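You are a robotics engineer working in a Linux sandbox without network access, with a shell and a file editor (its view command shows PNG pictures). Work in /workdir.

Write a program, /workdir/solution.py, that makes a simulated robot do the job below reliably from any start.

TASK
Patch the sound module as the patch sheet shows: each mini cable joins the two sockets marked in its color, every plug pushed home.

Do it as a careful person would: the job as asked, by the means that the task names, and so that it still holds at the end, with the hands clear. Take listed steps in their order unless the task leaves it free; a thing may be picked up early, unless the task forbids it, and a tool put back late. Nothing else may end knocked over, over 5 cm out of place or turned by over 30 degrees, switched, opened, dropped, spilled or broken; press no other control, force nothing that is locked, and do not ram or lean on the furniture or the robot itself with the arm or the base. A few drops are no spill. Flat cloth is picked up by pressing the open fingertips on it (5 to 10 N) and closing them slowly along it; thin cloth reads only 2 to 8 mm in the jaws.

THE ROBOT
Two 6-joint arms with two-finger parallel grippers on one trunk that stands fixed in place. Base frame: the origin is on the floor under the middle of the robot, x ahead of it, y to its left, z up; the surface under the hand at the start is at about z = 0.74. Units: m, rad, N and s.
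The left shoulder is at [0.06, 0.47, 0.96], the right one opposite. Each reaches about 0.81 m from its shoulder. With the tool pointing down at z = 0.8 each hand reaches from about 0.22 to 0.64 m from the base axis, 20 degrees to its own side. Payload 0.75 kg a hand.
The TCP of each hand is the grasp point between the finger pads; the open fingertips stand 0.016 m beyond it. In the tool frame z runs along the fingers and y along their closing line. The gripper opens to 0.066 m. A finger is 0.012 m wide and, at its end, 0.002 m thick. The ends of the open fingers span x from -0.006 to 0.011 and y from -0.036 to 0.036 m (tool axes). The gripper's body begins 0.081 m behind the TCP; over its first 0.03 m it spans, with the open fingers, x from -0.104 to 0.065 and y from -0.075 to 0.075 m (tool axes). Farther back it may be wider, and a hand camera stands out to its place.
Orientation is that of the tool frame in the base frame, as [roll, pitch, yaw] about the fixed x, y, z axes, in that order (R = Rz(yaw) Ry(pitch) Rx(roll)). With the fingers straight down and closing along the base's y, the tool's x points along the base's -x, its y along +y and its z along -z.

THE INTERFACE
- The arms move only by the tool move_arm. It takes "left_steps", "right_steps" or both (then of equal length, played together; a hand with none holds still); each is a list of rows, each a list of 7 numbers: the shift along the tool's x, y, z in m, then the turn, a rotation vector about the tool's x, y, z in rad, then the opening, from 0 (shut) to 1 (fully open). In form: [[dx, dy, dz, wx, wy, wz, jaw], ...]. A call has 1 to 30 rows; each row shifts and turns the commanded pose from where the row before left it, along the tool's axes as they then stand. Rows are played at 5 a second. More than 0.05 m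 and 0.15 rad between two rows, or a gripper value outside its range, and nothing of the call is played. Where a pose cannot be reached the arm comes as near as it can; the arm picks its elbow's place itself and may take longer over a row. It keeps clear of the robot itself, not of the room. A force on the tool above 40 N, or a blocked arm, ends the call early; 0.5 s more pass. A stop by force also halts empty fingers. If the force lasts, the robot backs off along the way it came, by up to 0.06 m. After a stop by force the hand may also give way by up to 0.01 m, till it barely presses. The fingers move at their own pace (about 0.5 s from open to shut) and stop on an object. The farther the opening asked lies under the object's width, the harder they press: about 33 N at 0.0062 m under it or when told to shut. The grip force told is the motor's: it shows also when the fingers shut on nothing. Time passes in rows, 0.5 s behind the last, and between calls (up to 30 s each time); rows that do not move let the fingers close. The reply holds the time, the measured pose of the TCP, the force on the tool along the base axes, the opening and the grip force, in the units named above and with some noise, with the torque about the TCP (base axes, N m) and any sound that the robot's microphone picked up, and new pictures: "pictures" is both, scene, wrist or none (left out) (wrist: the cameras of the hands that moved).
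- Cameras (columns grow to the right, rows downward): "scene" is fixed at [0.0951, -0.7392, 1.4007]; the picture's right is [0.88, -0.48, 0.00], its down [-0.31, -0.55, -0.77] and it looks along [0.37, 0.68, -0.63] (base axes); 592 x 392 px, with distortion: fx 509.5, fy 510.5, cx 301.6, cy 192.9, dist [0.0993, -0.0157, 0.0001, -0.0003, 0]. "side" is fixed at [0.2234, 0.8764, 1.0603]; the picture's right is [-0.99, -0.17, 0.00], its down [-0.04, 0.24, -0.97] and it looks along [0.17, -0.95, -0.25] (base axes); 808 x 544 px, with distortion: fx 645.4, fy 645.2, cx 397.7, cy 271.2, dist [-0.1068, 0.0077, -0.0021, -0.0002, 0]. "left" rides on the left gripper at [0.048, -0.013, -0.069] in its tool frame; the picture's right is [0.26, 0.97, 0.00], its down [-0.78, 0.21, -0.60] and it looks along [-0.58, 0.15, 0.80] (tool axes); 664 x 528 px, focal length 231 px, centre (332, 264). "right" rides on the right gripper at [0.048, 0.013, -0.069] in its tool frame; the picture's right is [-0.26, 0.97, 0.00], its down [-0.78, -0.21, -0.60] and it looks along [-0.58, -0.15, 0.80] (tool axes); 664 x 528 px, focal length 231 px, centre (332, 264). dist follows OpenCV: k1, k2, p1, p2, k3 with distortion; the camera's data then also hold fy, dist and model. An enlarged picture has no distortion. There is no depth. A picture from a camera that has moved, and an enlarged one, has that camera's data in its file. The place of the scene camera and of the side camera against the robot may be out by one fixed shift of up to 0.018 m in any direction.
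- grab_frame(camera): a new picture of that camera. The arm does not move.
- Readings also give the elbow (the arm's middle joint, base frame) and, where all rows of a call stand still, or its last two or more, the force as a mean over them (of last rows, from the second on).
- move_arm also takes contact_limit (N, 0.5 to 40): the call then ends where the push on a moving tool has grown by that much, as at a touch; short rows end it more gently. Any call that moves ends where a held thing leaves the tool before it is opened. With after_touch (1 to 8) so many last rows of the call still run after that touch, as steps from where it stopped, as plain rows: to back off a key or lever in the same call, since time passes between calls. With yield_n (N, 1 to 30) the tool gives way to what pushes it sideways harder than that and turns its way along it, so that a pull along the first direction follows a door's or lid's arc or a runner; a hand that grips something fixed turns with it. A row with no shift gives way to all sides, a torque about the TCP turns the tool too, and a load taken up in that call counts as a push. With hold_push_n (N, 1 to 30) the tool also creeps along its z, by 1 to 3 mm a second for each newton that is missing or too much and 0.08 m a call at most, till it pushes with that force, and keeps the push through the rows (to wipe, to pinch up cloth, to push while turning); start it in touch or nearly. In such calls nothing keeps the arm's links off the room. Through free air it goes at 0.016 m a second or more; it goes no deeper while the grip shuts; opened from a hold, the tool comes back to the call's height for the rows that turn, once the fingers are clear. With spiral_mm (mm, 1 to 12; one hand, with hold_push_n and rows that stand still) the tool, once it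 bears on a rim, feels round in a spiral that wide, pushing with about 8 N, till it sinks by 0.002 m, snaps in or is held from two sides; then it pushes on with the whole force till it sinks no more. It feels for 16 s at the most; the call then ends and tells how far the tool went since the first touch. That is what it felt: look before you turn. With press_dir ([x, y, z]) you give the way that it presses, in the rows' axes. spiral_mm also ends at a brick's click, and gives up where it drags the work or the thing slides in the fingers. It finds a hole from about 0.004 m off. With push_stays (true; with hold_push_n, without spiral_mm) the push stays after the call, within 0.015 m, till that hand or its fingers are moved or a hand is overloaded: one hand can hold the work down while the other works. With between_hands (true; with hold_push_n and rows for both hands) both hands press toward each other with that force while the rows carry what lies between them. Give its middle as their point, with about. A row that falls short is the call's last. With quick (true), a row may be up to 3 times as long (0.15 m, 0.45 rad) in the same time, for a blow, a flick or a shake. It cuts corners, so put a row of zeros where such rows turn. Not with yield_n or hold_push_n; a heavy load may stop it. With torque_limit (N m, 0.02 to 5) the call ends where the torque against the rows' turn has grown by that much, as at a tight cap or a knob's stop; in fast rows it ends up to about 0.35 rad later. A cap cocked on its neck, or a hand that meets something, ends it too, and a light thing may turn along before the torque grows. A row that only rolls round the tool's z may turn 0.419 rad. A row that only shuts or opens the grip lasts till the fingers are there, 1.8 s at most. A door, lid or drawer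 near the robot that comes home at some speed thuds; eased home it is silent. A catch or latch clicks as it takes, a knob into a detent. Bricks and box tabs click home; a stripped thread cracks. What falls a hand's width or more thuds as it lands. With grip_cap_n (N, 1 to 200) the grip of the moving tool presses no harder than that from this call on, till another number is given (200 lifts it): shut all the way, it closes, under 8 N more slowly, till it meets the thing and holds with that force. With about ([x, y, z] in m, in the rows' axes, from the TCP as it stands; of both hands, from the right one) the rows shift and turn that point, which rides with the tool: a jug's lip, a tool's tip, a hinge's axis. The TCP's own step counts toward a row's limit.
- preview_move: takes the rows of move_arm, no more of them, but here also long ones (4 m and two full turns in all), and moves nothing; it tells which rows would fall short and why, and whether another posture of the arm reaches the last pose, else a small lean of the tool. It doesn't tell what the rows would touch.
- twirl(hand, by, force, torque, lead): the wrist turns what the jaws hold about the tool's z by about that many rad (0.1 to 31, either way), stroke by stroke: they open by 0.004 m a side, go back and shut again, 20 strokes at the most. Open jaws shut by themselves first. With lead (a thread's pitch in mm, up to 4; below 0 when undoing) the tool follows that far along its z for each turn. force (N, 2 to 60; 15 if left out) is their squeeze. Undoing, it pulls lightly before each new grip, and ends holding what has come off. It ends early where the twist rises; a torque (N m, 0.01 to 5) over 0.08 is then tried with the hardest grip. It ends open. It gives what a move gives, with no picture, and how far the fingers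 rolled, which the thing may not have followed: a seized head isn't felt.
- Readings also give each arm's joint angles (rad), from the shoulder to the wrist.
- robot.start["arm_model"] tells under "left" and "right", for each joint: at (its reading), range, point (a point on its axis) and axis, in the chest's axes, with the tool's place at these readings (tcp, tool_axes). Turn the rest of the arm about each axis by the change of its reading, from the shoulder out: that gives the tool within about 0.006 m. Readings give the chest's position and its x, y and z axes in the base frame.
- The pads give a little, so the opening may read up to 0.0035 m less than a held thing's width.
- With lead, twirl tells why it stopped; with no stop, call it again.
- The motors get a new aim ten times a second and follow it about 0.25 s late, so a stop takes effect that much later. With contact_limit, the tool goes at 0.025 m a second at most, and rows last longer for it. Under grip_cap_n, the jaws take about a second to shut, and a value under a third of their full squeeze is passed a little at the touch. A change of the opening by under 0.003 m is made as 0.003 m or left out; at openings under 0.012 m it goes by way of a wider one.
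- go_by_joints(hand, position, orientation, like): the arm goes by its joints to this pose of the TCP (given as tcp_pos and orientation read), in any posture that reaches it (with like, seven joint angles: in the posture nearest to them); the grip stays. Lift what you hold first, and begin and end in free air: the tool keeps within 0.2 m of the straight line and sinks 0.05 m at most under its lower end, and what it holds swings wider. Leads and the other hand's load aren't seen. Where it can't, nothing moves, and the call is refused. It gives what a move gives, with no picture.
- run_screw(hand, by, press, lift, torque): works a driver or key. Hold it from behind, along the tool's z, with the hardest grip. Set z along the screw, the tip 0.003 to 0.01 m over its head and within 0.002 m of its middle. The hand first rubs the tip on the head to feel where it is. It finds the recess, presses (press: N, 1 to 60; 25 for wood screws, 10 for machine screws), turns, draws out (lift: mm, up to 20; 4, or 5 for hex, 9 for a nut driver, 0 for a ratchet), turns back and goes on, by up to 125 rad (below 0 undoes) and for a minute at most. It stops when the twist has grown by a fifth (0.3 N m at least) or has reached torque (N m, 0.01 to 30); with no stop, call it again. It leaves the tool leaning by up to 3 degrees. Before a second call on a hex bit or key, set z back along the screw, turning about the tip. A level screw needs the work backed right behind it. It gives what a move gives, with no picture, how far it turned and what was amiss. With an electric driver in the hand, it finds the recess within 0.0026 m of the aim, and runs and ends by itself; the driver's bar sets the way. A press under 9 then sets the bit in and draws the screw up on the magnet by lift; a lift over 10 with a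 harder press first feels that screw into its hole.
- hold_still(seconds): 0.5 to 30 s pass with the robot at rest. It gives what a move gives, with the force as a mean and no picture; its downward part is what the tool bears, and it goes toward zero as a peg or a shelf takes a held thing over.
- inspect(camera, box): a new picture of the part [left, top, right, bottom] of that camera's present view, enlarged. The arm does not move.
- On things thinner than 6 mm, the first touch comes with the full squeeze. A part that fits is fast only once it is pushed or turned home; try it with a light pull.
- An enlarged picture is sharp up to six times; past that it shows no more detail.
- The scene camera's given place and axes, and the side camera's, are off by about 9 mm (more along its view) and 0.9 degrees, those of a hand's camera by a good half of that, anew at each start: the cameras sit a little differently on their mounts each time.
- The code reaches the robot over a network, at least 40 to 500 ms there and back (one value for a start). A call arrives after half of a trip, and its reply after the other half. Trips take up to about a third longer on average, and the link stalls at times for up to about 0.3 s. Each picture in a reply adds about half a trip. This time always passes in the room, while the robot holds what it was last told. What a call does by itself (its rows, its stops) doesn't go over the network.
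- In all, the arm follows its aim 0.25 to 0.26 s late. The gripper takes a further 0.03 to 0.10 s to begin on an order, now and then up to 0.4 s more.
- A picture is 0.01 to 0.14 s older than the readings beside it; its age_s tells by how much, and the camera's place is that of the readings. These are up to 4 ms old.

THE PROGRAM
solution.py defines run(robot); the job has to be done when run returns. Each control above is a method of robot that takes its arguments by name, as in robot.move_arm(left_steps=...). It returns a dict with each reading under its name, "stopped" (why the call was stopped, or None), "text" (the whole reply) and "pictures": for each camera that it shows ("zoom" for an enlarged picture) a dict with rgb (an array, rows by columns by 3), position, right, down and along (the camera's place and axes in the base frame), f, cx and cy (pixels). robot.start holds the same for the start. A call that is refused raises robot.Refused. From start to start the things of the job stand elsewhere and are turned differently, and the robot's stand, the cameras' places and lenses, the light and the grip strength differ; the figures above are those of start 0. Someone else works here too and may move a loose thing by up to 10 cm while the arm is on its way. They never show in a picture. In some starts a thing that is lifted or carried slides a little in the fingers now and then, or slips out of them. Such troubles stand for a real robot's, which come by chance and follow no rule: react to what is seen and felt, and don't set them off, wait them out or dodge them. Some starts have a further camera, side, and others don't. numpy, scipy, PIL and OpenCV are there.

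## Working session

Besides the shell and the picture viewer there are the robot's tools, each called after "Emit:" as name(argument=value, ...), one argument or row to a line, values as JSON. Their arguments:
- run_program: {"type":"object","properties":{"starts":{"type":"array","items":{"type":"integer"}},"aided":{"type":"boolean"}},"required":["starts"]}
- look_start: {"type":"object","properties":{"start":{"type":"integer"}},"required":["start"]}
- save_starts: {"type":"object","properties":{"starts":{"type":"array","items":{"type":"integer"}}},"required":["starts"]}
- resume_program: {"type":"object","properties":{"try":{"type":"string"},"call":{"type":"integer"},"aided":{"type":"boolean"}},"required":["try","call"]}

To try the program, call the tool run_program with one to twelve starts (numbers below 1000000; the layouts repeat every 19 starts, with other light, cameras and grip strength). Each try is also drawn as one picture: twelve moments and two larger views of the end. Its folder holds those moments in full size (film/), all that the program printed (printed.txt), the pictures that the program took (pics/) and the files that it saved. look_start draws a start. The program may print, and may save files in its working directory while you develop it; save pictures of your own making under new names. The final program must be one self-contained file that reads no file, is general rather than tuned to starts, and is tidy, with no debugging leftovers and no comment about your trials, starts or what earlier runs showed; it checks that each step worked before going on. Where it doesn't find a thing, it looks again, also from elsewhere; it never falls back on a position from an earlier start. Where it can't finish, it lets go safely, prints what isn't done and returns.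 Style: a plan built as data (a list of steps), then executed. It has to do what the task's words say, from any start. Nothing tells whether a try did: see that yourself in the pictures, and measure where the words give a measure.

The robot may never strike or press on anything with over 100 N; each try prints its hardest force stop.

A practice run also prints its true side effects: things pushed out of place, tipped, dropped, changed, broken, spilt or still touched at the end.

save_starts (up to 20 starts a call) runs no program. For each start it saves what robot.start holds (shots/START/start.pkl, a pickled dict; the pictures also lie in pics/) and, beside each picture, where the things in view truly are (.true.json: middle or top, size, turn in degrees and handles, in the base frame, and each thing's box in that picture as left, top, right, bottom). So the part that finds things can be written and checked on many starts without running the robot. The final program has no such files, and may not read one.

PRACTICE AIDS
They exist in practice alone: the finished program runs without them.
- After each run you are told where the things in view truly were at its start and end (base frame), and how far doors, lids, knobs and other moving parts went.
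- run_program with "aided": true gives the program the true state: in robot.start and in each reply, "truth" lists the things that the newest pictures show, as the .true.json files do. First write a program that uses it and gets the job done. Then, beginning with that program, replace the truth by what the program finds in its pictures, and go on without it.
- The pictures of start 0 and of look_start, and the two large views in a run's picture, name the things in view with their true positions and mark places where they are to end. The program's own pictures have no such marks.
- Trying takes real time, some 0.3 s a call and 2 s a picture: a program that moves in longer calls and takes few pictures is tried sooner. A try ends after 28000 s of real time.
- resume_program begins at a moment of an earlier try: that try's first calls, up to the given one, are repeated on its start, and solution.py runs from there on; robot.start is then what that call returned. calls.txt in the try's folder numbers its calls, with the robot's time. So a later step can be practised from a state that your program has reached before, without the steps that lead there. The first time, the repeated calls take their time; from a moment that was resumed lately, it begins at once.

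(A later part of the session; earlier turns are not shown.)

```bash
cd /workdir && cat src/a_geometry.py src/b_arm.py src/f_world.py src/g_rig.py
```

```text
import collections
import contextlib
import functools
import itertools
import re

import cv2
import numpy as np
from scipy.spatial.transform import Rotation

HANDS = ("left", "right")
OTHER = {"left": "right", "right": "left"}
SIDE = {"left": 1, "right": -1}
X, Y, Z = np.eye(3)
DEG = np.pi / 180


class Trouble(Exception):
    """A step did not have its effect."""


class HeldUp(Trouble):
    """Something kept an arm from its goal."""


# ------------------------------------------------------------------ geometry

def length(v):
    return np.linalg.norm(v, axis=-1)


def unit(v):
    return v / np.maximum(length(v), 1e-12)[..., None]


def frame(rotation=np.eye(3), position=(0, 0, 0)):
    """A 4 x 4 pose, or a stack of them."""
    stack = np.broadcast_shapes(np.shape(rotation)[:-2], np.shape(position)[:-1])
    pose = np.zeros(stack + (4, 4))
    pose[..., :3, :3], pose[..., :3, 3], pose[..., 3, 3] = rotation, position, 1
    return pose


def shift(vector):
    return frame(position=vector)


def inverse(pose):
    return np.linalg.inv(pose)


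def carry(pose, points):
    """Points given in a frame, expressed in that frame's parent."""
    return np.asarray(points) @ pose[:3, :3].T + pose[:3, 3]


def rotation(vector):
    vector = np.asarray(vector, float)
    matrices = Rotation.from_rotvec(vector.reshape(-1, 3)).as_matrix()
    return matrices.reshape(vector.shape + (3,))


def about(axis, angle):
    return rotation(np.multiply.outer(angle, axis))


def rotation_vector(pose):
    return Rotation.from_matrix(pose[..., :3, :3]).as_rotvec()


def aligning(a, b):
    """The smallest rotation that takes direction a to direction b."""
    normal = np.cross(a, b) + 1e-9 * X
    return rotation(unit(normal) * np.arctan2(length(normal), np.dot(a, b)))


def blend(a, b, parts):
    """Poses at the given parts of the straight way from pose a to pose b."""
    turn = np.multiply.outer(parts, rotation_vector(inverse(a) @ b))
    way = np.multiply.outer(parts, b[:3, 3] - a[:3, 3])
    return frame(a[:3, :3] @ rotation(turn), a[:3, 3] + way)


def attitude(heading, pitch, roll=0.0):
    """Tool axes: fingers raised from straight down by pitch, toward heading."""
    return about(Z, heading) @ about(Y, np.pi - pitch) @ about(Z, roll)


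def combinations(*choices):
    """One flat array for each list of choices, covering all their combinations."""
    return [grid.ravel() for grid in np.meshgrid(*choices, indexing="ij")]


def retracted(pose, distance):
    return pose @ shift(-distance * Z)


def level(direction):
    return unit(direction * (1, 1, 0))


# ---------------------------------------------------------------------- arms

UPPER_ARM, FOREARM, HAND = np.hypot(0.3, 0.06), 0.3, 0.2
ELBOW_OFFSET = np.arctan2(0.06, 0.3)
# Working ranges: the elbow and the wrist stay bent, away from their singularities.
JOINT_LOW = np.array([-2.6, -1.5, ELBOW_OFFSET + 0.3, -2.95, 0.25, -2.95])
JOINT_HIGH = np.array([2.6, 1.17, 2.9, 2.95, 2.1, 2.95])
# How far friction lets each joint rest behind its command, and how that grows with each metre of reach.
JOINT_PLAY = np.array([0.0025, 0.0085, 0.0075, 0.003, 0.004, 0.003])
LOAD_PLAY = np.array([0, 0.023, 0, 0, 0, 0])
JOINT_STIFFNESS = np.array([160, 215, 440, 52, 110, 50])
SHOULDER, WRIST = np.array([0, 1, 0, 0, 0, 0]), np.array([0, 0, 0, 1, 1, 1])
FULL_OPENING = 0.066
FINGER_END, FINGER_MIDDLE = 0.016, 0.0045
BODY_SPHERES = 10


def hand_spheres(side, opening):
    """Spheres (x, y, z, radius) that cover a hand, in its tool frame: first its body, then its fingers."""
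    spheres = [(0, 0, -0.14, 0.04), (0, 0, -0.19, 0.036),
               (0.054, -0.014 * side, -0.078, 0.016), (0.036, -0.013 * side, -0.092, 0.012),
               (-0.087, 0, -0.116, 0.026), (-0.05, 0, -0.118, 0.022)]
    spheres += [(0, y, -0.103, 0.027) for y in (-0.052, -0.018, 0.018, 0.052)]
    for z, radius in ((0.012, 0.004), (0.002, 0.007), (-0.012, 0.011), (-0.032, 0.017), (-0.058, 0.023)):
        aside = opening / 2 + 0.7 * radius - 0.002
        spheres += [(FINGER_MIDDLE, sign * aside, z, radius) for sign in (-1, 1)]
    return np.array(spheres)


class Arm:
    """One arm's kinematics and its latest readings."""

    def __init__(self, name, start):
        self.name, self.side = name, SIDE[name]
        self.shoulder = np.array(start["chest position"]) + (0.06, 0.47 * self.side, 0)
        self.lead, self.looseness = np.zeros(6), np.ones(6)
        self.jaw = 1.0
        self.grip = None
        self.read(start)
        self.lens = Picture(start["pictures"][name])
        self.mount = inverse(self.pose) @ self.lens.pose
        self.home = self.solve(frame(attitude(-0.5 * self.side, 25 * DEG), (0.3, 0.24 * self.side, 1.1)))[0]

    def read(self, reply):
        turn = Rotation.from_euler("xyz", reply[self.name + "_orientation"])
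        self.pose = frame(turn.as_matrix(), reply[self.name + "_tcp_pos"])
        self.joints = self.solve(self.pose)[0]
        self.opening = reply[self.name + "_opening"]
        self.force = np.array(reply[self.name + "_wrist_force"])  # DEV

    def links(self, joints):
        """The tool's pose and the elbow's place for joint angles."""
        q = np.moveaxis(joints, -1, 0)
        waist = about(Z, q[0])
        upper, fore = waist @ about(Y, q[1] + ELBOW_OFFSET), waist @ about(Y, q[1] + q[2])
        tool = fore @ about(Z, q[3]) @ about(Y, q[4]) @ about(Z, q[5])
        elbow = self.shoulder + UPPER_ARM * upper[..., 2]
        return frame(tool, elbow + FOREARM * fore[..., 2] + HAND * tool[..., 2]), elbow

    def solve(self, pose):
        """Joint angles for a tool pose, and their least margin (negative: out of reach)."""
        wrist = pose[..., :3, 3] - HAND * pose[..., :3, 2] - self.shoulder
        cosine = (length(wrist) ** 2 - UPPER_ARM ** 2 - FOREARM ** 2) / (2 * UPPER_ARM * FOREARM)
        bend = np.arccos(np.clip(cosine, -1, 1))
        waist = np.arctan2(wrist[..., 1], wrist[..., 0])
        lean = (np.arctan2(length(wrist[..., :2]), wrist[..., 2])
                - np.arctan2(FOREARM * np.sin(bend), UPPER_ARM + FOREARM * np.cos(bend)))
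        w = about(Y, -lean - bend) @ about(Z, -waist) @ pose[..., :3, :3]
        joints = np.stack([waist, lean - ELBOW_OFFSET, bend + ELBOW_OFFSET,
                           np.arctan2(w[..., 1, 2], w[..., 0, 2]),
                           np.arccos(np.clip(w[..., 2, 2], -1, 1)),
                           np.arctan2(w[..., 2, 1], -w[..., 2, 0])], -1)
        return joints, np.minimum(joints - JOINT_LOW, JOINT_HIGH - joints).min(-1)

    def spheres(self, joints, opening=None):
        """Centres and radii of spheres that cover the hand and the arm."""
        pose, elbow = self.links(joints)
        hand = hand_spheres(self.side, self.opening if opening is None else opening)
        centres = hand[:, :3] @ np.swapaxes(pose[..., :3, :3], -1, -2) + pose[..., None, :3, 3]
        wrist = pose[..., :3, 3] - HAND * pose[..., :3, 2]
        arm = [wrist + (elbow - wrist) * part for part in (0.2, 0.4, 0.6, 0.8, 1)]
        return np.concatenate([centres, np.stack(arm, -2)], -2), np.r_[hand[:, 3], [0.04] * len(arm)]

    def play(self, joints):
        reach = UPPER_ARM * np.sin(joints[1] + ELBOW_OFFSET) + FOREARM * np.sin(joints[1] + joints[2])
        return (JOINT_PLAY + LOAD_PLAY * reach) * self.looseness

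    def aims(self, track):
        """Joint commands for a track, from the present one on: each joint is led by its play."""
        aims, lead = [self.joints + self.lead], self.lead
        for before, joints in zip([self.joints, *track], track):
            lead = np.clip(lead + 10 * (joints - before), -self.play(joints), self.play(joints))
            aims.append(joints + lead)
        return np.array(aims)

    def follow(self, before, aims):
        """Tell from where a free move has ended how far each joint's command now leads it."""
        errors, play, joints = np.linspace(-0.05, 0.05, 101)[:, None], self.play(self.joints), before
        moved, leads = self.joints - before, (aims[0] - before, aims[-1] - self.joints)
        if 0.004 < abs(moved[1]) < 0.3 and leads[0][1] * np.sign(moved[1]) < -0.8 * play[1] and leads[1][1] * moved[1] > 0:
            # The shoulder has turned back, which shows how much play it has.
            ratio = abs(leads[1] - leads[0])[1] / (2 * play[1])
            self.looseness[1] = np.clip(self.looseness[1] * np.clip(ratio, 0.7, 1.3) ** 0.3, 0.7, 1.2)
        for aim in aims:
            joints = np.clip(joints, aim + errors - play, aim + errors + play)
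        best = ((abs(joints - self.joints) - 0.002).clip(0) + 0.3 * abs(errors)).argmin(0)
        self.lead = aims[-1] + errors[best, 0] - self.joints

    def slopes(self, point):
        """How a point of the tool, given in its frame, moves with each joint: one row a joint."""
        places = self.links(self.joints + 1e-6 * np.eye(7, 6))[0][:, :3] @ (*point, 1)
        return (places[:6] - places[6]) / 1e-6

    def give(self, force):
        """How far the joints give way when the tool exerts a force."""
        return self.slopes((0, 0, 0)) @ force / JOINT_STIFFNESS

    def steps(self, track):
        """Shifts and turns, in the tool's axes, from each pose of a joint track to the next."""
        poses = self.links(track)[0]
        steps = inverse(poses[:-1]) @ poses[1:]
        return np.c_[steps[:, :3, 3], rotation_vector(steps)]



# ------------------------------------------------------------------ obstacles

# The robot's deck and the arms' bases, as poses and half sizes.
BODY = [(shift((0, 0, 0.735)), (0.17, 0.65, 0.1))] + [(shift((0.06, y, 0.92)), (0.08, 0.08, 0.09)) for y in (-0.47, 0.47)]
MODULE_MIDDLE, MODULE_HALF = np.array([(-0.009, 0, -0.025), (0.092, 0.166, 0.025)])


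class World:
    """What is known of the room: boxes for the arms to keep clear of."""

    def __init__(self):
        self.panel = self.sheet = None
        self.wiring = {}  # for each colour, the two sockets that it is to join
        self.entered = {}  # for each socket that has a pin in it, the plug's colour
        self.seated = set()  # the sockets whose plugs are pushed home
        self.hanging = None  # a box round the cable that hangs from a hand, while the other one is after it

    def place_panel(self, sightings):
        turn = np.mean([rotation_vector(panel)[2] for panel in sightings])
        self.panel = frame(about(Z, turn), [*np.mean(sightings, 0)[:2, 3], PANEL_Z])

    def forget(self, socket):
        """Note that a socket is empty again."""
        del self.entered[socket]
        self.seated.discard(socket)

    def socket(self, socket):
        return carry(self.panel, PANEL.dot(socket))

    def over_module(self, places, margin):
        return (abs(carry(inverse(self.panel), places)[..., :2] - MODULE_MIDDLE[:2]) < MODULE_HALF[:2] + margin).all(-1)

    def plug_box(self, socket):
        return frame(self.panel[:3, :3], self.socket(socket) + 0.024 * Z), (0.005, 0.005, 0.024)

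    def boxes(self, standing=None):
        """Poses and half sizes: the table, the robot's body, the module, its plugs and the sheet."""
        boxes = [(shift((0.7, 0, TABLE_Z - 0.1)), (0.6, 1.5, 0.1))] + BODY
        if self.panel is not None:
            boxes += [(self.panel @ shift(MODULE_MIDDLE), MODULE_HALF),
                      (self.panel @ shift((0.052, 0.048, 0.009)), (0.011, 0.083, 0.009))]
            boxes += [self.plug_box(socket) for socket in (self.entered if standing is None else standing)]
        if self.sheet is not None:
            half = (SHEET_TOP - SHEET_FOOT) / 2
            boxes.append((self.sheet @ shift((SHEET_FOOT + half, 0, -0.1)), (half + 0.01, SHEET_SIDE + 0.015, 0.11)))
        return boxes

    def gaps(self, arm, joints, opening=None, boxes=None):
        """For each posture, the arm's gap to each box (last axis); negative where they overlap."""
        centres, radii = arm.spheres(joints, opening)
        gaps = []
        for pose, half in boxes or self.boxes():
            beyond = abs((centres - pose[:3, 3]) @ pose[:3, :3]) - half
            gaps.append((length(beyond.clip(0)) + beyond.max(-1).clip(None, 0) - radii).min(-1))
        return np.stack(gaps, -1)


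def box_along(a, b, radius):
    return frame(aligning(Z, unit(b - a)), (a + b) / 2), (radius, radius, length(b - a) / 2)


def crowding(gaps, room):
    """A cost that grows as gaps fall below room, and steeply where things overlap."""
    return (1 - gaps / room).clip(0) ** 2 + 300 * (-0.003 - gaps).clip(0)


def gap_between(arms, postures):
    """The least gap between the two arms, for each pair of postures."""
    (a, a_radii), (b, b_radii) = (arm.spheres(joints) for arm, joints in zip(arms, postures))
    return (length(a[..., :, None, :] - b[..., None, :, :]) - a_radii[:, None] - b_radii).min((-1, -2))


def shortfall(gaps, wanted):
    """How far gaps along a way fall below what is wanted, or below what its two ends have."""
    return max(0, (np.minimum(wanted, np.minimum(gaps[0], gaps[-1])) - gaps).max())


# ------------------------------------------------------------ moving, looking

ROW_SHIFT, ROW_TURN, CALL_ROWS = 0.047, 0.142, 28
CABLE_REACH = 0.21
DETOURS = sorted(itertools.product((0, 0.03, 0.07, 0.12, -0.04), (0, 0.04, 0.08, 0.13)), key=length)


def row_sizes(aims):
    """For each step of the arms' joint commands, its size as a share of what one row may have."""
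    steps = np.array([arm.steps(aim) for arm, aim in aims.items()])
    return np.maximum(length(steps[..., :3]) / ROW_SHIFT, length(steps[..., 3:]) / ROW_TURN).max(0)


def resampled(track, way, marks):
    return np.transpose([np.interp(marks, way, joint) for joint in track.T])


class Rig:
    """Both arms: straight moves, routes around obstacles, pushes, grips and pictures."""

    def __init__(self, robot, world):
        self.robot, self.world = robot, world
        self.arms = [Arm(name, robot.start) for name in HANDS]
        self.dropped = {}
        self.chance, self.whim = np.random.default_rng(0), 0.0  # after trouble, choices vary a little

    def other(self, arm):
        return self.arms[arm is self.arms[0]]

    def holders(self):
        return [arm for arm in self.arms if arm.grip]

    def read(self, reply):
        for arm in self.arms:
            arm.read(reply)
        return reply

    def check_grips(self):
        lost = [arm for arm in self.arms if arm.grip and arm.opening < 0.004]
        for arm in lost:
            colour, arm.grip = arm.grip.colour, None
            self.dropped[colour] = arm.pose[:3, 3]
        if lost:
            raise Trouble(f"the {colour} cable slipped out of the {lost[0].name} hand")

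    def command(self, aims, free=False, **options):
        """One call of move_arm through joint commands for some arms; returns its reply. Free moves touch nothing."""
        before = {arm: arm.joints for arm in aims}
        way = np.r_[0, np.cumsum(np.floor(row_sizes(aims) / 1.04) + 1)]  # a step that is too long is split
        aims = {arm: resampled(aim, way, np.arange(way[-1] + 1)) for arm, aim in aims.items()}
        rows = {arm.name + "_steps": [[*row, arm.jaw] for row in arm.steps(aim).tolist()] for arm, aim in aims.items()}
        reply = self.read(self.robot.move_arm(**rows, **options))
        short = re.search(r"out of reach.*?row (\d+)", reply["text"])
        for arm, aim in aims.items():
            aim = aim[:int(short[1])] if short else aim
            arm.lead = np.zeros(6) if reply["stopped"] else aim[-1] - arm.joints
            if free and not reply["stopped"]:
                arm.follow(before[arm], aim)
        return {**reply, "short": bool(short)}

    def play(self, tracks, pace=0.85, eased=False, **options):
        """Play joint tracks of equal length, one for each moving arm.

        pace is the share of full speed. An eased move starts and ends softly, so that cables swing little.
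        With a contact limit, tells whether a touch ended the move.
        """
        aims = {arm: arm.aims(track) for arm, track in tracks.items()}
        way = np.r_[0, np.cumsum(row_sizes(aims) + 1e-9)]
        rows = way[-1] / pace * (np.pi / 2 if eased else 1)
        calls = int(rows / CALL_ROWS) + 1
        shares = np.linspace(0, 1, int(rows / calls) + 2)
        for done in range(calls):
            marks = way[-1] * (done + (np.sin(shares * np.pi / 2) ** 2 if eased else shares)) / calls
            reply = self.command({arm: resampled(aim, way, marks) for arm, aim in aims.items()}, free=True, **options)
            astray = max(abs(arm.lead).max() for arm in aims)
            for arm in aims:
                arm.lead = arm.lead.clip(-arm.play(arm.joints), arm.play(arm.joints))
            self.check_grips()
            if reply["stopped"] and "contact_limit" in options:
                return True
            if reply["stopped"] or reply["short"] or astray > 0.1:
                raise HeldUp(f"a move ended early ({reply['stopped'] or 'it fell short'})")
        return False

    def track(self, arm, poses):
        """Joints through poses that begin near the present one."""
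        joints, margin = arm.solve(poses)
        if margin.min() < -0.12 or abs(np.diff([arm.joints, *joints], axis=0)).max() > 0.6:
            raise Trouble(f"the {arm.name} hand cannot go straight there")
        return joints

    def straight(self, arm, pose, pace=0.6, **options):
        """Move the tool along a straight line."""
        return self.play({arm: self.track(arm, blend(arm.pose, pose, np.linspace(0, 1, 13)[1:]))}, pace, **options)

    def withdraw(self, arm, distance):
        """Draw the hand back along its fingers, or more steeply upward where it lacks room."""
        rises = np.array([0, 0.5, 1, 2, 6])
        poses = shift(distance * unit(np.outer(rises, Z) - arm.pose[:3, 2])) @ arm.pose
        joints, margin = arm.solve(poses)
        other = self.other(arm)
        gaps = np.c_[self.world.gaps(arm, joints), gap_between((arm, other), (joints, other.joints))]
        costs = 0.2 * np.sqrt(rises) + crowding(gaps, 0.025).sum(1) + (1 - margin / 0.05).clip(0) ** 2
        self.straight(arm, poses[costs.argmin()], pace=0.4)

    def nudge(self, arm, turns, free=True):
        """Turn the shoulder and the wrist from where they stand by each row of turns; the other joints relax."""
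        aims = arm.aims(arm.joints + turns)
        aims[1:] = np.where(SHOULDER + WRIST, aims[1:], arm.joints)
        if self.command({arm: aims}, free)["stopped"]:
            raise Trouble(f"the {arm.name} hand has met something")
        self.check_grips()

    def press(self, arm, poses, forces):
        """Go through poses, one a row, with the joints wound up to push straight down with these forces."""
        aims = arm.aims(self.track(arm, poses)) + np.outer([0, *forces], arm.give(-Z))
        reply = self.command({arm: aims})
        if reply["short"]:
            self.set_jaw(arm, arm.jaw * FULL_OPENING)
        self.check_grips()
        return reply

    def tether(self, places):
        """The length spanned by a cable that is held at both ends, for the hands at these places."""
        ends = [place for arm, place in zip(self.arms, places) if arm.grip]
        held = [arm.grip.colour for arm in self.arms if arm.grip]
        ends += [self.world.socket(socket) + 0.02 * Z for socket, colour in self.world.entered.items() if [colour] == held]
        return length(ends[0] - ends[1]) if len(ends) == 2 else np.zeros(len(places[0]))

    def way(self, arm, goal, detour, floor):
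        """The way to joint angles, bowed up and inward by a detour: joints, places, and its lack of room."""
        parts = np.linspace(0, 1, 25)
        joints = arm.joints + np.outer(parts, goal - arm.joints)
        poses = arm.links(joints)[0]
        if any(detour):
            bow = np.sin(np.pi * parts)[:, None] ** 0.7
            poses = shift(bow * (detour[0] * Z + detour[1] * level(arm.shoulder - poses[:, :3, 3]))) @ poses
            joints, margin = arm.solve(poses)
            if margin.min() < min(0, margin[0]) - 0.02 or abs(np.diff(joints, axis=0)).max() > 0.45:
                return joints, poses[:, :3, 3], np.inf
        lack = shortfall(self.world.gaps(arm, joints), 0.035) + shortfall(poses[:, 2, 3] - floor, 0)
        if self.world.hanging and not arm.grip:
            lack += 0.3 * shortfall(self.world.gaps(arm, joints, boxes=[self.world.hanging]), 0.035)
        return joints, poses[:, :3, 3], lack

    def ways(self, goals, floor):
        """The joint tracks to goals with the least detours that leave room, and their lack of room."""
        way = functools.cache(lambda arm, detour: self.way(arm, goals.get(arm, arm.joints), detour, floor))
        choices = itertools.product(*(DETOURS if arm in goals else DETOURS[:1] for arm in self.arms))
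        least, best = np.inf, None
        for detours in sorted(choices, key=lambda detours: length(detours).sum()):
            tracks, places, lacks = zip(*map(way, self.arms, detours))
            # A cable between the hands must not be drawn taut, nor get so slack that a loop of it catches on them.
            span = self.tether(places)
            lack = sum(lacks) + shortfall(CABLE_REACH - span, 0) + 0.2 * all(arm.grip for arm in self.arms) * shortfall(span, 0.19)
            if lack < least:
                lack += shortfall(gap_between(self.arms, tracks), 0.04)
            if lack < least:
                least, best = lack, tracks
            if least < 0.003:
                break
        return {arm: track[1:] for arm, track in zip(self.arms, best) if arm in goals}, least

    def route(self, goals, floor=0.0):
        """Move arms to joint goals, clear of things and above a floor; together, or else one after the other."""
        tracks, lack = self.ways(goals, floor)
        if lack > 0.015 and len(goals) == 2:
            for first in self.arms:
                postures = [goals[arm] if arm is first else arm.joints for arm in self.arms]
                places = [arm.links(joints)[0][None, :3, 3] for arm, joints in zip(self.arms, postures)]
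                early, early_lack = self.ways({first: goals[first]}, floor)
                if early_lack < 0.01 and gap_between(self.arms, postures) > 0.04 and self.tether(places) < CABLE_REACH + 0.02:
                    self.play(early, eased=bool(first.grip))
                    tracks, lack = self.ways(goals, floor)
                    break
        if lack > 0.035:
            raise Trouble("there is no clear way for the hands")
        with self.retracing(tracks):
            self.play(tracks, eased=any(arm.grip for arm in goals))

    @contextlib.contextmanager
    def retracing(self, tracks):
        """If the arms are held up on these tracks, take them a little way back."""
        try:
            yield
        except HeldUp:
            reached = np.argmin(sum(length(track - arm.joints) for arm, track in tracks.items()))
            self.play({arm: track[max(0, reached - 5):reached + 1][::-1] for arm, track in tracks.items()}, pace=0.5)
            raise

    def cheapest(self, arm, poses, costs, what, room=0.03, further=lambda joints: 0):
        """The joints of the reachable pose that costs least, obstacles and further costs included."""
        joints, margin = arm.solve(poses)
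        costs = costs + cramp(margin) + self.whim * self.chance.normal(size=len(margin))
        best = np.argsort(costs)[:150]
        costs = costs[best] + 2 * crowding(self.world.gaps(arm, joints[best]), room).sum(-1) + further(joints[best])
        if costs.min() == np.inf:
            raise Trouble(f"the {arm.name} hand cannot reach {what}")
        return joints[best[costs.argmin()]]

    def wait(self, seconds):
        self.read(self.robot.hold_still(seconds=seconds))
        self.check_grips()

    def set_jaw(self, arm, opening, **options):
        """Open or shut the fingers where the hand stands, with the joints relaxed."""
        arm.jaw = opening / FULL_OPENING
        self.command({arm: np.array([arm.joints + arm.lead, arm.joints])}, **options)

    def look(self, arm, target=None, size=0.0):
        """A picture from the hand, enlarged to about size metres around a target; fingers marked as hidden."""
        if target is None:
            picture = Picture(self.robot.grab_frame(camera=arm.name)["pictures"][arm.name])
        else:
            point, lens = carry(inverse(arm.pose @ arm.mount), target), arm.lens
            half = lens.size / 2 * min(1, size * lens.focus / max(point[2], 0.05) / lens.size[1])
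            middle = np.clip(lens.pixel(point), half, lens.size - half)
            box = np.r_[middle - half, middle + half].round().astype(int).tolist()
            picture = Picture(self.robot.inspect(camera=arm.name, box=box)["pictures"]["zoom"])
            for sign in [-arm.side] if arm.grip else [-1, 1]:
                picture.hide(carry(inverse(arm.mount), finger_corners(arm.opening, sign)))
        picture.pose = arm.pose @ arm.mount
        return picture


def cramp(margin):
    """A cost for postures near the joints' limits; infinite beyond them."""
    return np.where(margin > 0, (1 - margin / 0.25).clip(0) ** 2, np.inf)
```

```bash
cd /workdir && cat src/i_hold.py
```

```text
# ------------------------------------------------------------- holding plugs

class Hold:
    """A way to hold a plug.

    angle is that between the fingers and the pin, which leans toward the camera; the fingers
    meet the axis so far back from the pin's tip, and so deep along their own length.
    """

    def __init__(self, angle, back, depth):
        self.angle, self.back = np.asarray(angle), back
        self.point = np.array([FINGER_MIDDLE, 0, FINGER_END - depth])

    def tool(self, plug, closing):
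        """Tool poses that hold the plug so, once fingers that close along the given directions have squared it."""
        axis, angle = unit(plug[:3, 2] - (closing @ plug[:3, 2])[..., None] * closing), self.angle[..., None]
        z = axis * np.cos(angle) + np.cross(axis, closing) * np.sin(angle)
        axes = np.stack(np.broadcast_arrays(np.cross(closing, z), closing, z), -1)
        return frame(axes, on_axis(plug, self.back) - axes @ self.point)

    def plug(self):
        """The plug's frame in the tool frame."""
        return plug_frame(self.point, about(Y, self.angle)[:, 2], self.back)


# Holds for plugging in; the flatter ones reach farther.
INSERTS = [Hold(angle * DEG, 0.030, 0.009) for angle in (48, 51.5, 55)]
# A hold that keeps the fingers clear of a cable that curls behind its plug.
BY_THE_FRONT = Hold(75 * DEG, 0.021, 0.008)
PICK_DEPTH, NARROW, ONE_PLUG = 0.0038, 0.024, (0.006, 0.0115)
CABLE, HANGING_Z, CLOSE = 0.3, 1.0, 0.025
# How far the hand leans to swivel a plug on the table: at first, and at most, with its housing just clear of the table.
SWIVEL_TILT, STEEPEST_TILT = 43 * DEG, 49 * DEG
# How far from its expected place a held plug is searched for, in the tool frame: along, across and out of the
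# fingers' plane; and how far turned in and out of that plane.
GRIP_RANGES = np.array([0.01, 0.008, 0.002, 0.55, 0.3])
LEEWAY = 1.25  # the misfit that is put up with where gripping anew would cost much


class Grip:
    """What a hand holds: a cable's colour and the plug's frame in the tool frame."""

    def __init__(self, colour, plug):
        self.colour, self.plug = colour, plug
        self.sightings, self.unseen = [], 0
        self.socket = None  # the socket that the pin is in
        self.evaded = []  # for each try that the cable's other plug has evaded, the way that the hand leant

    def note(self, plug, eye):
        """Take in one more sighting from the eye: the median of the last few counts, till the plug is seen to move."""
        if length(unit(near_rim(plug, eye) - eye) - unit(near_rim(self.plug, eye) - eye)) > 0.004:
            self.sightings.clear()
        self.sightings.append(on_axis(plug, np.array([0, BARREL_END])))
        tip, rear = np.median(self.sightings[-5:], 0)
        self.plug = plug_frame(tip, unit(tip - rear))

    def angle(self):
        """The angle between the fingers and the pin."""
        return np.arctan2(self.plug[0, 2], self.plug[2, 2])

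    def misfit(self, side):
        """How far the plug is from sitting as it should for plugging in; up to 1 will do."""
        back = (self.plug[0, 3] - FINGER_MIDDLE) / max(self.plug[0, 2], 0.1)
        depth = FINGER_END - on_axis(self.plug, back)[2]
        return max(abs(depth - 0.012) / 0.01, abs(back - 0.031) / 0.009, abs(self.angle() / DEG - 46) / 16,
                   abs(self.plug[1, 2]) / 0.3, (0.025 - clearance(self.plug, side)) / 0.02, self.unseen / 2.5)


def clearance(held, side):
    """How far the whole hand stays behind the tip of a held plug."""
    spheres = hand_spheres(side, 2 * BARREL_RADIUS)
    return ((held[:3, 3] - spheres[:, :3]) @ held[:3, 2] - spheres[:, 3]).min()


def upright(held, point, back, headings):
    """Tool poses, toward the headings, that have a held plug pin down through point, so far back from its tip."""
    axes = aligning(held[:3, 2], -Z)
    axes = about(Z, headings - np.arctan2(axes[1, 2], axes[0, 2])) @ axes
    return frame(axes, point - axes @ on_axis(held, back))


def facing(plug):
    """A frame at the plug's middle with x along its pin and z toward the origin, as far as that goes."""
    middle, x = on_axis(plug, PLUG_MIDDLE), plug[:3, 2]
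    y = unit(np.cross(x, middle))
    return frame(np.transpose([x, y, np.cross(x, y)]), middle)


def fit_grip(arm, picture):
    """Measure in a picture how the plug sits in the fingers; tells whether it was seen."""
    grip, tool = arm.grip, inverse(arm.mount)
    along, across = about(Y, grip.angle())[:, [2, 0]].T
    ranges = GRIP_RANGES[:, None] * [along, across, Y, across, Y] @ tool[:3, :3].T
    plug, merit = fit_plug(picture, picture.likeness(grip.colour), tool @ grip.plug, ranges)
    g = arm.mount @ plug; b = (g[0, 3] - FINGER_MIDDLE) / max(g[0, 2], 0.1); print('   grip', round(merit, 2), 'back', round(b * 1e3, 1), 'depth', round((FINGER_END - on_axis(g, b)[2]) * 1e3, 1), np.degrees(np.arctan2(g[:2, 2], g[2, 2])).round(1))  # DEV
    grip.unseen = 0 if merit > 0.85 else grip.unseen + 1
    if not grip.unseen:
        grip.note(arm.mount @ plug, arm.mount[:3, 3])
    return not grip.unseen


def covered(picture, points, colours):
    """For points in the base frame, whether the picture shows one of the colours there."""
    pixels = picture.pixel(carry(inverse(picture.pose), points))
    return picture.shows(pixels) & (np.max([sample(picture.likeness(colour), pixels) for colour in colours], 0) > 0.6)


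class Handling:
    """Picks a cable up and passes its ends between the hands till both hold them fit to plug in."""

    def __init__(self, rig, survey):
        self.rig, self.survey, self.world, self.arms = rig, survey, rig.world, rig.arms

    def glimpse(self, arm, colour, plug, spread, hanging):
        """The plugs that one picture shows around the expected one, the nearest first."""
        middle = on_axis(plug, PLUG_MIDDLE)
        picture = self.rig.look(arm, middle, 2 * spread + 0.06)
        plane, eye = picture.pose @ facing(inverse(picture.pose) @ plug), picture.pose[:3, 3]
        search = LYING_NEAR if not hanging else HANGING_ANYWHERE if spread > 0.04 else HANGING_NEAR
        seen = plugs_in(picture, colour, plane, spread, search)
        seen = [plug for plug in seen if length(np.cross(unit(on_axis(plug, PLUG_MIDDLE) - eye), middle - eye)) < 1.3 * spread]
        return sorted(seen, key=lambda plug: length(on_axis(plug, PLUG_MIDDLE) - middle))

    def sight(self, arm, colour, plug, spreads, hanging=True):
        """The plug that is expected about there, as the hand sees it now; what a wide look finds is looked at closely."""
        for spread in spreads:
            for seen in self.glimpse(arm, colour, plug, spread, hanging)[:2]:
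                closer = self.glimpse(arm, colour, seen, CLOSE, hanging) if spread > 0.05 and hanging else [seen]
                if closer:
                    return closer[0]
            print('   not seen', spread)  # DEV
            self.rig.wait(1)
        raise Trouble(f"the {colour} plug is not where it was expected")

    def note_grip(self, arm, colour, hold):
        """Check that the shut fingers hold one plug, and note it."""
        print('   shut', round(arm.opening, 4), arm.force)  # DEV
        if not ONE_PLUG[0] < arm.opening < ONE_PLUG[1]:
            raise Trouble(f"the {arm.name} hand did not get the {colour} plug alone")
        arm.grip = Grip(colour, hold.plug())

    def shut(self, arm, colour, hold):
        self.rig.set_jaw(arm, 0)
        self.note_grip(arm, colour, hold)

    def see_grip(self, arm):
        return fit_grip(arm, self.rig.look(arm, carry(arm.pose, on_axis(arm.grip.plug, 0.022)), 0.07))

    def let_go(self, arm):
        arm.grip = None
        self.rig.set_jaw(arm, NARROW)

    # ---- picking a cable off the table

    def pick_options(self, picture, colour, plug):
        """For each hand its best way to pick a lying plug, as (cost, arm, plug, hold, pose).

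        No cable should lie under the fingers, nor across the plug, least of all ahead of the fingers.
        """
        rolls, angles, backs = combinations(np.arange(-30, 31, 10) * DEG, np.arange(75, 126, 10) * DEG, np.linspace(0.025, 0.034, 4))
        flat = plug_frame(on_axis(plug, PLUG_MIDDLE), level(plug[:3, 2]), PLUG_MIDDLE)
        across = np.cross(Z, flat[:3, 2])
        poses = Hold(angles, backs, PICK_DEPTH).tool(flat, about(flat[:3, 2], rolls) @ -across)
        along, aside = combinations(np.linspace(-0.008, 0.008, 13), np.r_[-0.016:-0.007:0.001, 0.0075:0.017:0.001])
        clutter = covered(picture, on_axis(plug, backs[:, None] + along) + np.outer(aside, across) - 0.003 * Z, COLOURS).mean(1)
        along = np.arange(0.002, 0.07, 0.001)
        crossed = covered(picture, on_axis(plug, along) + 0.004 * Z, set(COLOURS) - {colour})
        burden = (crossed * np.where(along < backs[:, None] + 0.008, 3, 1)).max(1)
        for arm in self.arms:
            joints, margin = arm.solve(poses)
            costs = (3 * (angles - 85 * DEG) ** 2 + 8 * rolls ** 2 + 150 * abs(backs - 0.031)
                     + 5 * np.tanh(8 * clutter) + burden + length(plug[:3, 3] - arm.shoulder)
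                     + crowding(self.world.gaps(arm, joints, NARROW)[:, 1:] - 0.003, 0.025).sum(1)
                     + cramp(np.minimum(margin, arm.solve(shift(0.06 * Z) @ poses)[1]))
                     + self.rig.whim * self.rig.chance.normal())
            best = costs.argmin()
            print('      option', arm.name, costs[best].round(1), clutter[best].round(2), burden[best]) if costs[best] < 9 else 0  # DEV
            yield costs[best], arm, plug, Hold(angles[best], backs[best], PICK_DEPTH), poses[best]

    def pick(self, colour, handicaps=None):
        """Find a loose plug and pick it up, swivelled in the grip for plugging in; handicaps are costs for each arm."""
        self.world.hanging = None
        for picture, plugs in self.survey.search(colour):
            options = [option for plug in plugs for option in self.pick_options(picture, colour, plug)]
            cost, arm, plug, hold, pose = min(options, key=lambda option: option[0] + (handicaps[option[1]] if handicaps else 0))
            print('   pick', [round(float(o[0]), 2) for o in options], arm.name, plug[:3, 3].round(3), np.degrees(hold.angle).round(), hold.back)  # DEV
            if cost < 17:
                break
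        else:
            raise Trouble(f"no {colour} plug was found within reach")
        other = self.rig.other(arm)
        arm.jaw = NARROW / FULL_OPENING
        self.rig.route({arm: arm.solve(shift(0.05 * Z) @ pose)[0], other: other.home})
        self.touch_down(arm, self.come_over(arm, colour, plug, hold) + 0.002)
        self.rig.set_jaw(arm, 0, grip_cap_n=14)
        if arm.opening > ONE_PLUG[1]:
            self.pass_over_neighbour(arm)
        place = carry(arm.pose, hold.point)
        self.rig.straight(arm, shift(0.01 * Z) @ arm.pose, pace=0.35)
        self.note_grip(arm, colour, hold)
        self.draw_forward(arm, level(plug[:3, 2]))

        def clutter(places):
            around = places[:, None] + 0.004 * np.array(list(itertools.product(range(-3, 4), range(-3, 4), [-1])))
            own = covered(picture, around, [colour]) & (length(places - on_axis(plug, hold.back))[:, None] > 0.015)
            return 3 * np.tanh(8 * (covered(picture, around, set(COLOURS) - {colour}) | own).mean(1))

        self.swivel(arm, self.resting(arm, place, clutter))

    def draw_forward(self, arm, forward):
        """Raise the plug and draw it forward as far as there is room, out from under a cable that may lie across it."""
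        draws = np.linspace(0, 0.05, 6)
        poses = shift(np.outer(draws, forward) + 0.02 * Z) @ arm.pose
        joints, margin = arm.solve(poses)
        slack = CABLE_REACH - self.rig.tether([poses[:, :3, 3]] * 2)
        room = np.min([self.world.gaps(arm, joints)[:, 1:].min(1), margin, slack], 0)
        self.rig.straight(arm, poses[(draws + 5 * np.minimum.accumulate(room).clip(None, 0.02)).argmax()], pace=0.4)

    def come_over(self, arm, colour, plug, hold):
        """By sight, bring the open fingers a little above a lying plug; tells how far they have to sink then."""
        first = plug
        for tries in range(7):
            if abs(plug[2, 2]) < 0.25:
                plug = plug_frame(on_axis(plug, PLUG_MIDDLE), level(plug[:3, 2]), PLUG_MIDDLE)
            plug = self.sight(arm, colour, plug, (CLOSE, 0.045, 0.07), hanging=False)
            if length(level(plug[:3, 2]) - level(first[:3, 2])) > 20 * DEG:
                raise Trouble(f"the {colour} plug has been moved")
            way = on_axis(plug, hold.back) + 0.009 * Z - carry(arm.pose, hold.point)
            misses = way @ level(plug[:3, 2]) / 0.004, way @ arm.pose[:3, 1] / 0.005, way[2] / 0.005
            print('   over', (np.array(misses) * (4, 5, 5)).round(1), plug[:3, 3].round(4), plug[:3, 2].round(2), arm.force)  # DEV
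            if length(np.array(misses)) < max(1, 0.3 * tries + 0.1):
                return 0.009 - way[2]
            way[2] = max(way[2], TABLE_Z + 0.008 - carry(arm.pose, hold.point)[2]) + 0.016 * (length(way[:2]) > 0.01)
            self.rig.straight(arm, shift(way) @ arm.pose, pace=0.45)
        raise Trouble(f"the {arm.name} hand does not get over the {colour} plug")

    def touch_down(self, arm, distance):
        """Lower the fingertips till they rest lightly on the table."""
        z = arm.pose[2, 3]  # DEV
        self.rig.press(arm, shift(np.outer((0.4, 0.8, 1, 1), -distance * Z)) @ arm.pose, (0, 1, 2, -2))
        print('   touch', round((z - arm.pose[2, 3]) * 1e3, 1), arm.pose[2, 3].round(4), arm.force)  # DEV

    def pass_over_neighbour(self, arm):
        """Another cable is caught beside the plug: narrow the fingers above it, so that they come down inside it."""
        low = arm.pose
        print('   neighbour', round(arm.opening, 4))  # DEV
        self.rig.set_jaw(arm, 0.018)
        for _ in range(4):
            if arm.pose[2, 3] < low[2, 3] + 0.0035:
                self.rig.straight(arm, shift(0.0055 * Z) @ low)
        self.rig.set_jaw(arm, 0.0115)
        self.touch_down(arm, arm.pose[2, 3] - low[2, 3] + 0.002)
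        self.rig.set_jaw(arm, 0)

    def resting(self, arm, place, clutter=lambda places: 0):
        """A pose near a place in which the held plug lies on the table and the hand leans over its cable.

        Other places are taken only near the module, where the table surely is.
        """
        grid = np.transpose(combinations(np.arange(-0.13, 0.08, 0.02), np.arange(-0.34, 0.35, 0.02), [0]))
        places = np.vstack([place, self.world.panel[:3, 3] + grid]) * (1, 1, 0) + (TABLE_Z + 0.005) * Z
        costs = (15 * length(places - place) + clutter(places) + 99 * self.world.over_module(places, 0.018)
                 + 80 * (self.rig.tether([places] * 2) + 0.02 - CABLE_REACH).clip(0))
        which, headings = combinations(np.argsort(costs)[:70], np.arange(0, 360, 15) * DEG)
        axes = attitude(headings, SWIVEL_TILT, np.pi)
        poses = frame(axes, places[which] - axes @ (FINGER_MIDDLE, 0, FINGER_END - PICK_DEPTH))
        joints = arm.solve(poses)[0]
        gaps = self.world.gaps(arm, joints)[:, 1:]
        costs = (costs[which] + 0.8 * abs(joints - arm.joints)[:, 3:].sum(1) + np.where(gaps.min(1) > 0.006, 0, np.inf)
                 + 2 * cramp(arm.solve(np.array([retracted(poses, 0.03), poses @ frame(about(Y, 6 * DEG))]))[1].min(0)))
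        j = self.rig.cheapest(arm, poses, costs, "a free place on the table"); k = length(joints - j).argmin(); print('   resting', (places[which[k]] - place).round(3), round(headings[k] / DEG), round(costs[k], 1), (j - arm.joints).round(1), gaps[k].min().round(3))  # DEV
        return arm.links(self.rig.cheapest(arm, poses, costs, "a free place on the table"))[0]

    def swivel(self, arm, pose):
        """Press the lightly held plug flat on the table, so that it turns between the fingers; then grip it hard."""
        self.rig.route({arm: arm.solve(retracted(pose, 0.03))[0]})
        pivot, tilt = np.array([FINGER_MIDDLE, 0, FINGER_END - PICK_DEPTH]), SWIVEL_TILT
        arm.grip.plug = frame(about(Y, 60 * DEG - arm.grip.angle()), pivot) @ shift(-pivot) @ arm.grip.plug
        for _ in range(3):
            self.rig.press(arm, blend(arm.pose, pose, np.array([0.3, 0.6, 0.8, 1, 1, 1])), (0, 0, 3, 6, 6, 0))
            print('   swivel', round(tilt / DEG), (carry(arm.pose, pivot)[2] - TABLE_Z).round(4), arm.force)  # DEV
            excess = arm.grip.angle() - 51 * DEG if self.see_grip(arm) else 4 * DEG
            if excess < 3 * DEG:
                break
            more = min(excess, 4 * DEG, STEEPEST_TILT - tilt) * (excess < 17 * DEG)
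            tilt, pose = tilt + more, arm.pose @ frame(about(Y, more), pivot + 0.005 * Z) @ shift(-pivot)
        self.rig.straight(arm, shift(0.03 * Z) @ arm.pose, pace=0.5)
        self.rig.set_jaw(arm, 0, grip_cap_n=200)

    def lift(self, arm):
        """Raise the held end, as nearly straight up as the arm can, till the cable hangs clear.

        The hand first turns its cable's side inward: later, with its fingers level, that turn would wind the cable round them.
        """
        outward = level(arm.pose[:3, 3] - arm.shoulder)
        turns, pitches, reaches = combinations(np.arange(-30, 31, 15) * DEG, np.arange(0, 131, 10) * DEG, np.arange(-0.15, 0.151, 0.03))
        axes = attitude(np.arctan2(outward[1], outward[0]) + turns, pitches, arm.side * 80 * DEG)
        for height in (TABLE_Z + 0.18, HANGING_Z + 0.27):
            if height > arm.pose[2, 3] + 0.04:
                poses = frame(axes, (*arm.pose[:2, 3], height) + np.outer(reaches, outward))
                self.rig.route({arm: self.rig.cheapest(arm, poses, pitches + abs(turns) + 15 * abs(reaches), "up")})

    def pick_up(self, colour):
        """Pick a cable up by one plug, and lift it till the other one hangs free."""
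        self.pick(colour)
        self.lift(self.rig.holders()[0])

    # ---- taking the hanging end

    def middle(self):
        """Where the hands meet: over the module, so that a cable that slips lands within reach."""
        return np.array([np.clip(self.world.panel[0, 3] - 0.07, 0.31, 0.44), 0, HANGING_Z])

    def presenting(self, arm):
        """Joints that hold the cable's end so that its other plug hangs in the middle.

        One finger is above the other, so a pull cannot swivel the plug, and the cable leaves on the robot's side.
        """
        turns, pitches, rolls = combinations(np.arange(20, 101, 10) * DEG, np.arange(50, 101, 10) * DEG, np.arange(60, 106, 15) * DEG)
        axes = attitude(-arm.side * turns, pitches, arm.side * rolls)
        cable_end = self.middle() + (0, 0.02 * arm.side, CABLE + 0.01) + 0.02 * axes @ arm.grip.plug[:3, 2]
        poses = frame(axes, cable_end - axes @ on_axis(arm.grip.plug, PLUG_END))
        costs = 0.5 * abs(turns - 60 * DEG) + abs(pitches - 80 * DEG) + abs(rolls - 90 * DEG)
        return self.rig.cheapest(arm, poses, costs, "the middle", further=lambda joints: 0.5 * abs(joints - arm.joints).max(1))

    def letting_hang(self, arm, hanging):
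        """Joints that hold the plug pin down at a place."""
        outward, turns = level(hanging - arm.shoulder), np.arange(-70, 71, 10) * DEG
        poses = upright(arm.grip.plug, hanging, PLUG_MIDDLE, np.arctan2(outward[1], outward[0]) + turns)
        costs = abs(turns) + 3 * cramp(arm.solve(shift(-0.06 * Z) @ np.array([poses, retracted(poses, 0.07)]))[1].min(0))
        return self.rig.cheapest(arm, poses, costs, "the middle", further=lambda joints: 0.3 * abs(joints - arm.joints).max(1))

    def approach(self, arm, plug, hold, distance, inertia):
        """Joints that stand a distance short of holding a hanging plug, with the hand clear of its cable."""
        other = self.rig.other(arm)
        turns, leans = combinations(np.arange(-70, 71, 10) * DEG, np.arange(-35, 36, 7) * DEG)
        sideways = unit(np.cross(-plug[:3, 2], about(Z, turns) @ level(plug[:3, 3] - arm.shoulder)))
        poses = hold.tool(plug, np.cos(leans)[:, None] * sideways + np.outer(np.sin(leans), plug[:3, 2]))
        body = hand_spheres(arm.side, FULL_OPENING)[:BODY_SPHERES]
        centres = body[:, :3] @ np.swapaxes(poses[:, :3, :3], 1, 2) + poses[:, None, :3, 3]
        rear = on_axis(plug, 0.065)
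        cable = np.vstack([np.linspace(rear, end, 20) for end in (self.middle() + CABLE * Z, rear + 0.2 * Z, on_axis(plug, 0.14))])
        gaps = (length(centres[:, :, None] - cable) - body[:, 3:]).min((1, 2))
        costs = (7 * (1 - gaps / 0.065).clip(0) ** 2 + 3 * leans ** 2 + 0.5 * turns ** 2 + 2 * cramp(arm.solve(poses)[1] / 1.3)
                 + sum(3 * (1 - length(poses[:, :3, 0] - way) / 0.7).clip(0) for way in other.grip.evaded[-2:]))

        def further(joints):
            near = arm.solve(retracted(arm.links(joints)[0], -distance))[0]
            gaps = gap_between((arm, other), (np.array([joints, near]), other.joints)).min(0)
            return inertia * abs(joints - arm.joints).max(1) + 5 * crowding(gaps, 0.05)

        j = self.rig.cheapest(arm, retracted(poses, distance), costs, "the hanging plug", further=further); k = abs(arm.solve(retracted(poses, distance))[0] - j).sum(1).argmin(); print('   approach', round(turns[k] / DEG), round(leans[k] / DEG), round(gaps[k], 3), j.round(2), plug[:3, 3].round(3), plug[:3, 2].round(2)); return j  # DEV
        return self.rig.cheapest(arm, retracted(poses, distance), costs, "the hanging plug", further=further)

    def come_round(self, arm, colour, plug, hold):
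        """By sight, bring the open fingers round a hanging plug."""
        first, dodges = plug, 0
        for tries in range(8):
            before, plug = plug, self.sight(arm, colour, plug, (CLOSE, 0.045, 0.08))
            dodges += tries > 1 and length(on_axis(plug, hold.back) - on_axis(before, hold.back)) > 0.011
            if dodges > 1 or length(plug[:3, 2] - first[:3, 2]) > 30 * DEG:
                raise Trouble(f"the {arm.name} hand pushes the {colour} plug away")
            offset = carry(inverse(arm.pose), on_axis(plug, hold.back)) - hold.point
            pose = hold.tool(plug, arm.pose[:3, 1])
            turn = length(rotation_vector(inverse(arm.pose) @ pose)) if tries < 4 else 0
            misses = offset @ about(Y, hold.angle) / (0.003, 0.007, 0.0035)
            print('   home', (offset @ about(Y, hold.angle) * 1e3).round(1), round(turn / DEG, 1), plug[:3, 2].round(2), arm.force)  # DEV
            if max(length(misses), turn / (4 * DEG)) < max(1, 0.3 * tries + 0.1):
                return
            if turn < 2.5 * DEG:
                pose = arm.pose @ shift(offset)
            if length(offset) > 0.04 or abs(offset[1]) > arm.opening / 2 - 0.012:
                pose = retracted(pose, 0.022)
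            self.rig.straight(arm, pose, pace=0.45)
        raise Trouble(f"the {arm.name} hand does not get round the {colour} plug")

    def let_hang(self, taker, holder):
        """Bring the taker's end down and let it hang; tells where its plug then is."""
        self.spread()
        self.rig.route({holder: self.presenting(holder), taker: self.letting_hang(taker, self.middle() + (0, 0.02 * holder.side, 0.03))})
        plug = shift(-0.02 * Z) @ taker.pose @ taker.grip.plug
        taker.grip, holder.grip.evaded = None, []
        self.rig.set_jaw(taker, FULL_OPENING)
        self.rig.straight(taker, retracted(taker.pose, 0.08))
        return self.sight(taker, holder.grip.colour, plug_frame(on_axis(plug, PLUG_MIDDLE), -Z, PLUG_MIDDLE), (0.06, 0.12))

    def find_hanging(self, taker, holder, hold):
        """Hold the cable up in the middle and find its free plug; a curled cable hangs less far down."""
        taker.jaw = 1.0
        for rise, distance in ((0, 0.14), (0.09, 0.17), (0, 0.22)):
            plug = plug_frame(self.middle() + rise * Z, -Z, PLUG_MIDDLE)
            goals = {} if rise or distance > 0.2 else {holder: self.presenting(holder)}
            self.rig.route({**goals, taker: self.approach(taker, plug, hold, distance, 0 if goals else 0.4)}, floor=HANGING_Z + 0.22)
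            self.rig.wait(1.5)
            with contextlib.suppress(Trouble):
                return self.sight(taker, holder.grip.colour, plug, (0.08, 0.14))
            self.rig.check_grips()
        raise Trouble("the cable's free plug was not seen")

    def take_hanging(self, taker, hold):
        """Let the cable hang from the other hand, and take its free end."""
        holder = self.rig.other(taker)
        grip, top = holder.grip, self.middle() + CABLE * Z
        if len(grip.evaded) % 3 == 2 and not taker.grip:
            hold = BY_THE_FRONT
        self.world.hanging = box_along(self.middle(), top, 0.02)
        plug = self.let_hang(taker, holder) if taker.grip else self.find_hanging(taker, holder, hold)
        self.world.hanging = box_along(plug[:3, 3], top, 0.015)
        self.rig.route({taker: self.approach(taker, plug, hold, 0.08, 0.4)})
        grip.evaded.append(taker.pose[:3, 0])
        self.come_round(taker, grip.colour, plug, hold)
        self.shut(taker, grip.colour, hold)
        grip.evaded, self.world.hanging = [], None
        self.rig.straight(taker, shift(0.045 * Z) @ retracted(taker.pose, 0.02))
        self.see_grip(taker)

    def spread(self):
        """Hold both ends side by side, with their pins down."""
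        goals, turns = {}, np.arange(10, 81, 10) * DEG
        for arm in self.arms:
            held = arm.grip.plug if arm.grip.misfit(arm.side) < LEEWAY else INSERTS[0].plug()
            poses = upright(held, self.middle() + (0, 0.1 * arm.side, 0.08), PLUG_MIDDLE, -arm.side * turns)
            goals[arm] = self.rig.cheapest(arm, poses, abs(turns - 45 * DEG), "the middle")
        self.rig.route(goals)

    def put_down(self):
        """Lay a held cable on the table: beside the module, or in front of it once its other end is plugged in."""
        if len(self.rig.holders()) == 2 and not any(arm.grip.socket for arm in self.arms):
            with contextlib.suppress(Trouble):
                self.spread()
        for arm in sorted(self.rig.holders(), key=lambda arm: arm.pose[2, 3]):
            colour, other = arm.grip.colour, self.rig.other(arm)
            if not (arm.grip.socket or other.grip):
                place = arm.pose[:3, 3] * (1, 1, 0) + TABLE_Z * Z
                if colour not in self.world.entered.values():
                    # The free plug lands far back, and the cable is laid from there toward the robot.
                    far, place = (self.world.panel[:3, 3] + (x, 0.29 * arm.side, TABLE_Z - PANEL_Z) for x in (0.08, -0.07))
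                    self.lift(arm)
                    self.rig.route({arm: self.survey.view(arm, far, 0.36), other: other.home})
                pose = self.resting(arm, place)
                self.rig.route({arm: arm.solve(retracted(pose, 0.03))[0], other: other.home})
                self.rig.straight(arm, retracted(pose, 0.01), pace=0.4)
            self.rig.dropped[colour] = arm.pose[:3, 3]
            self.let_go(arm)
            self.rig.withdraw(arm, 0.06)
```

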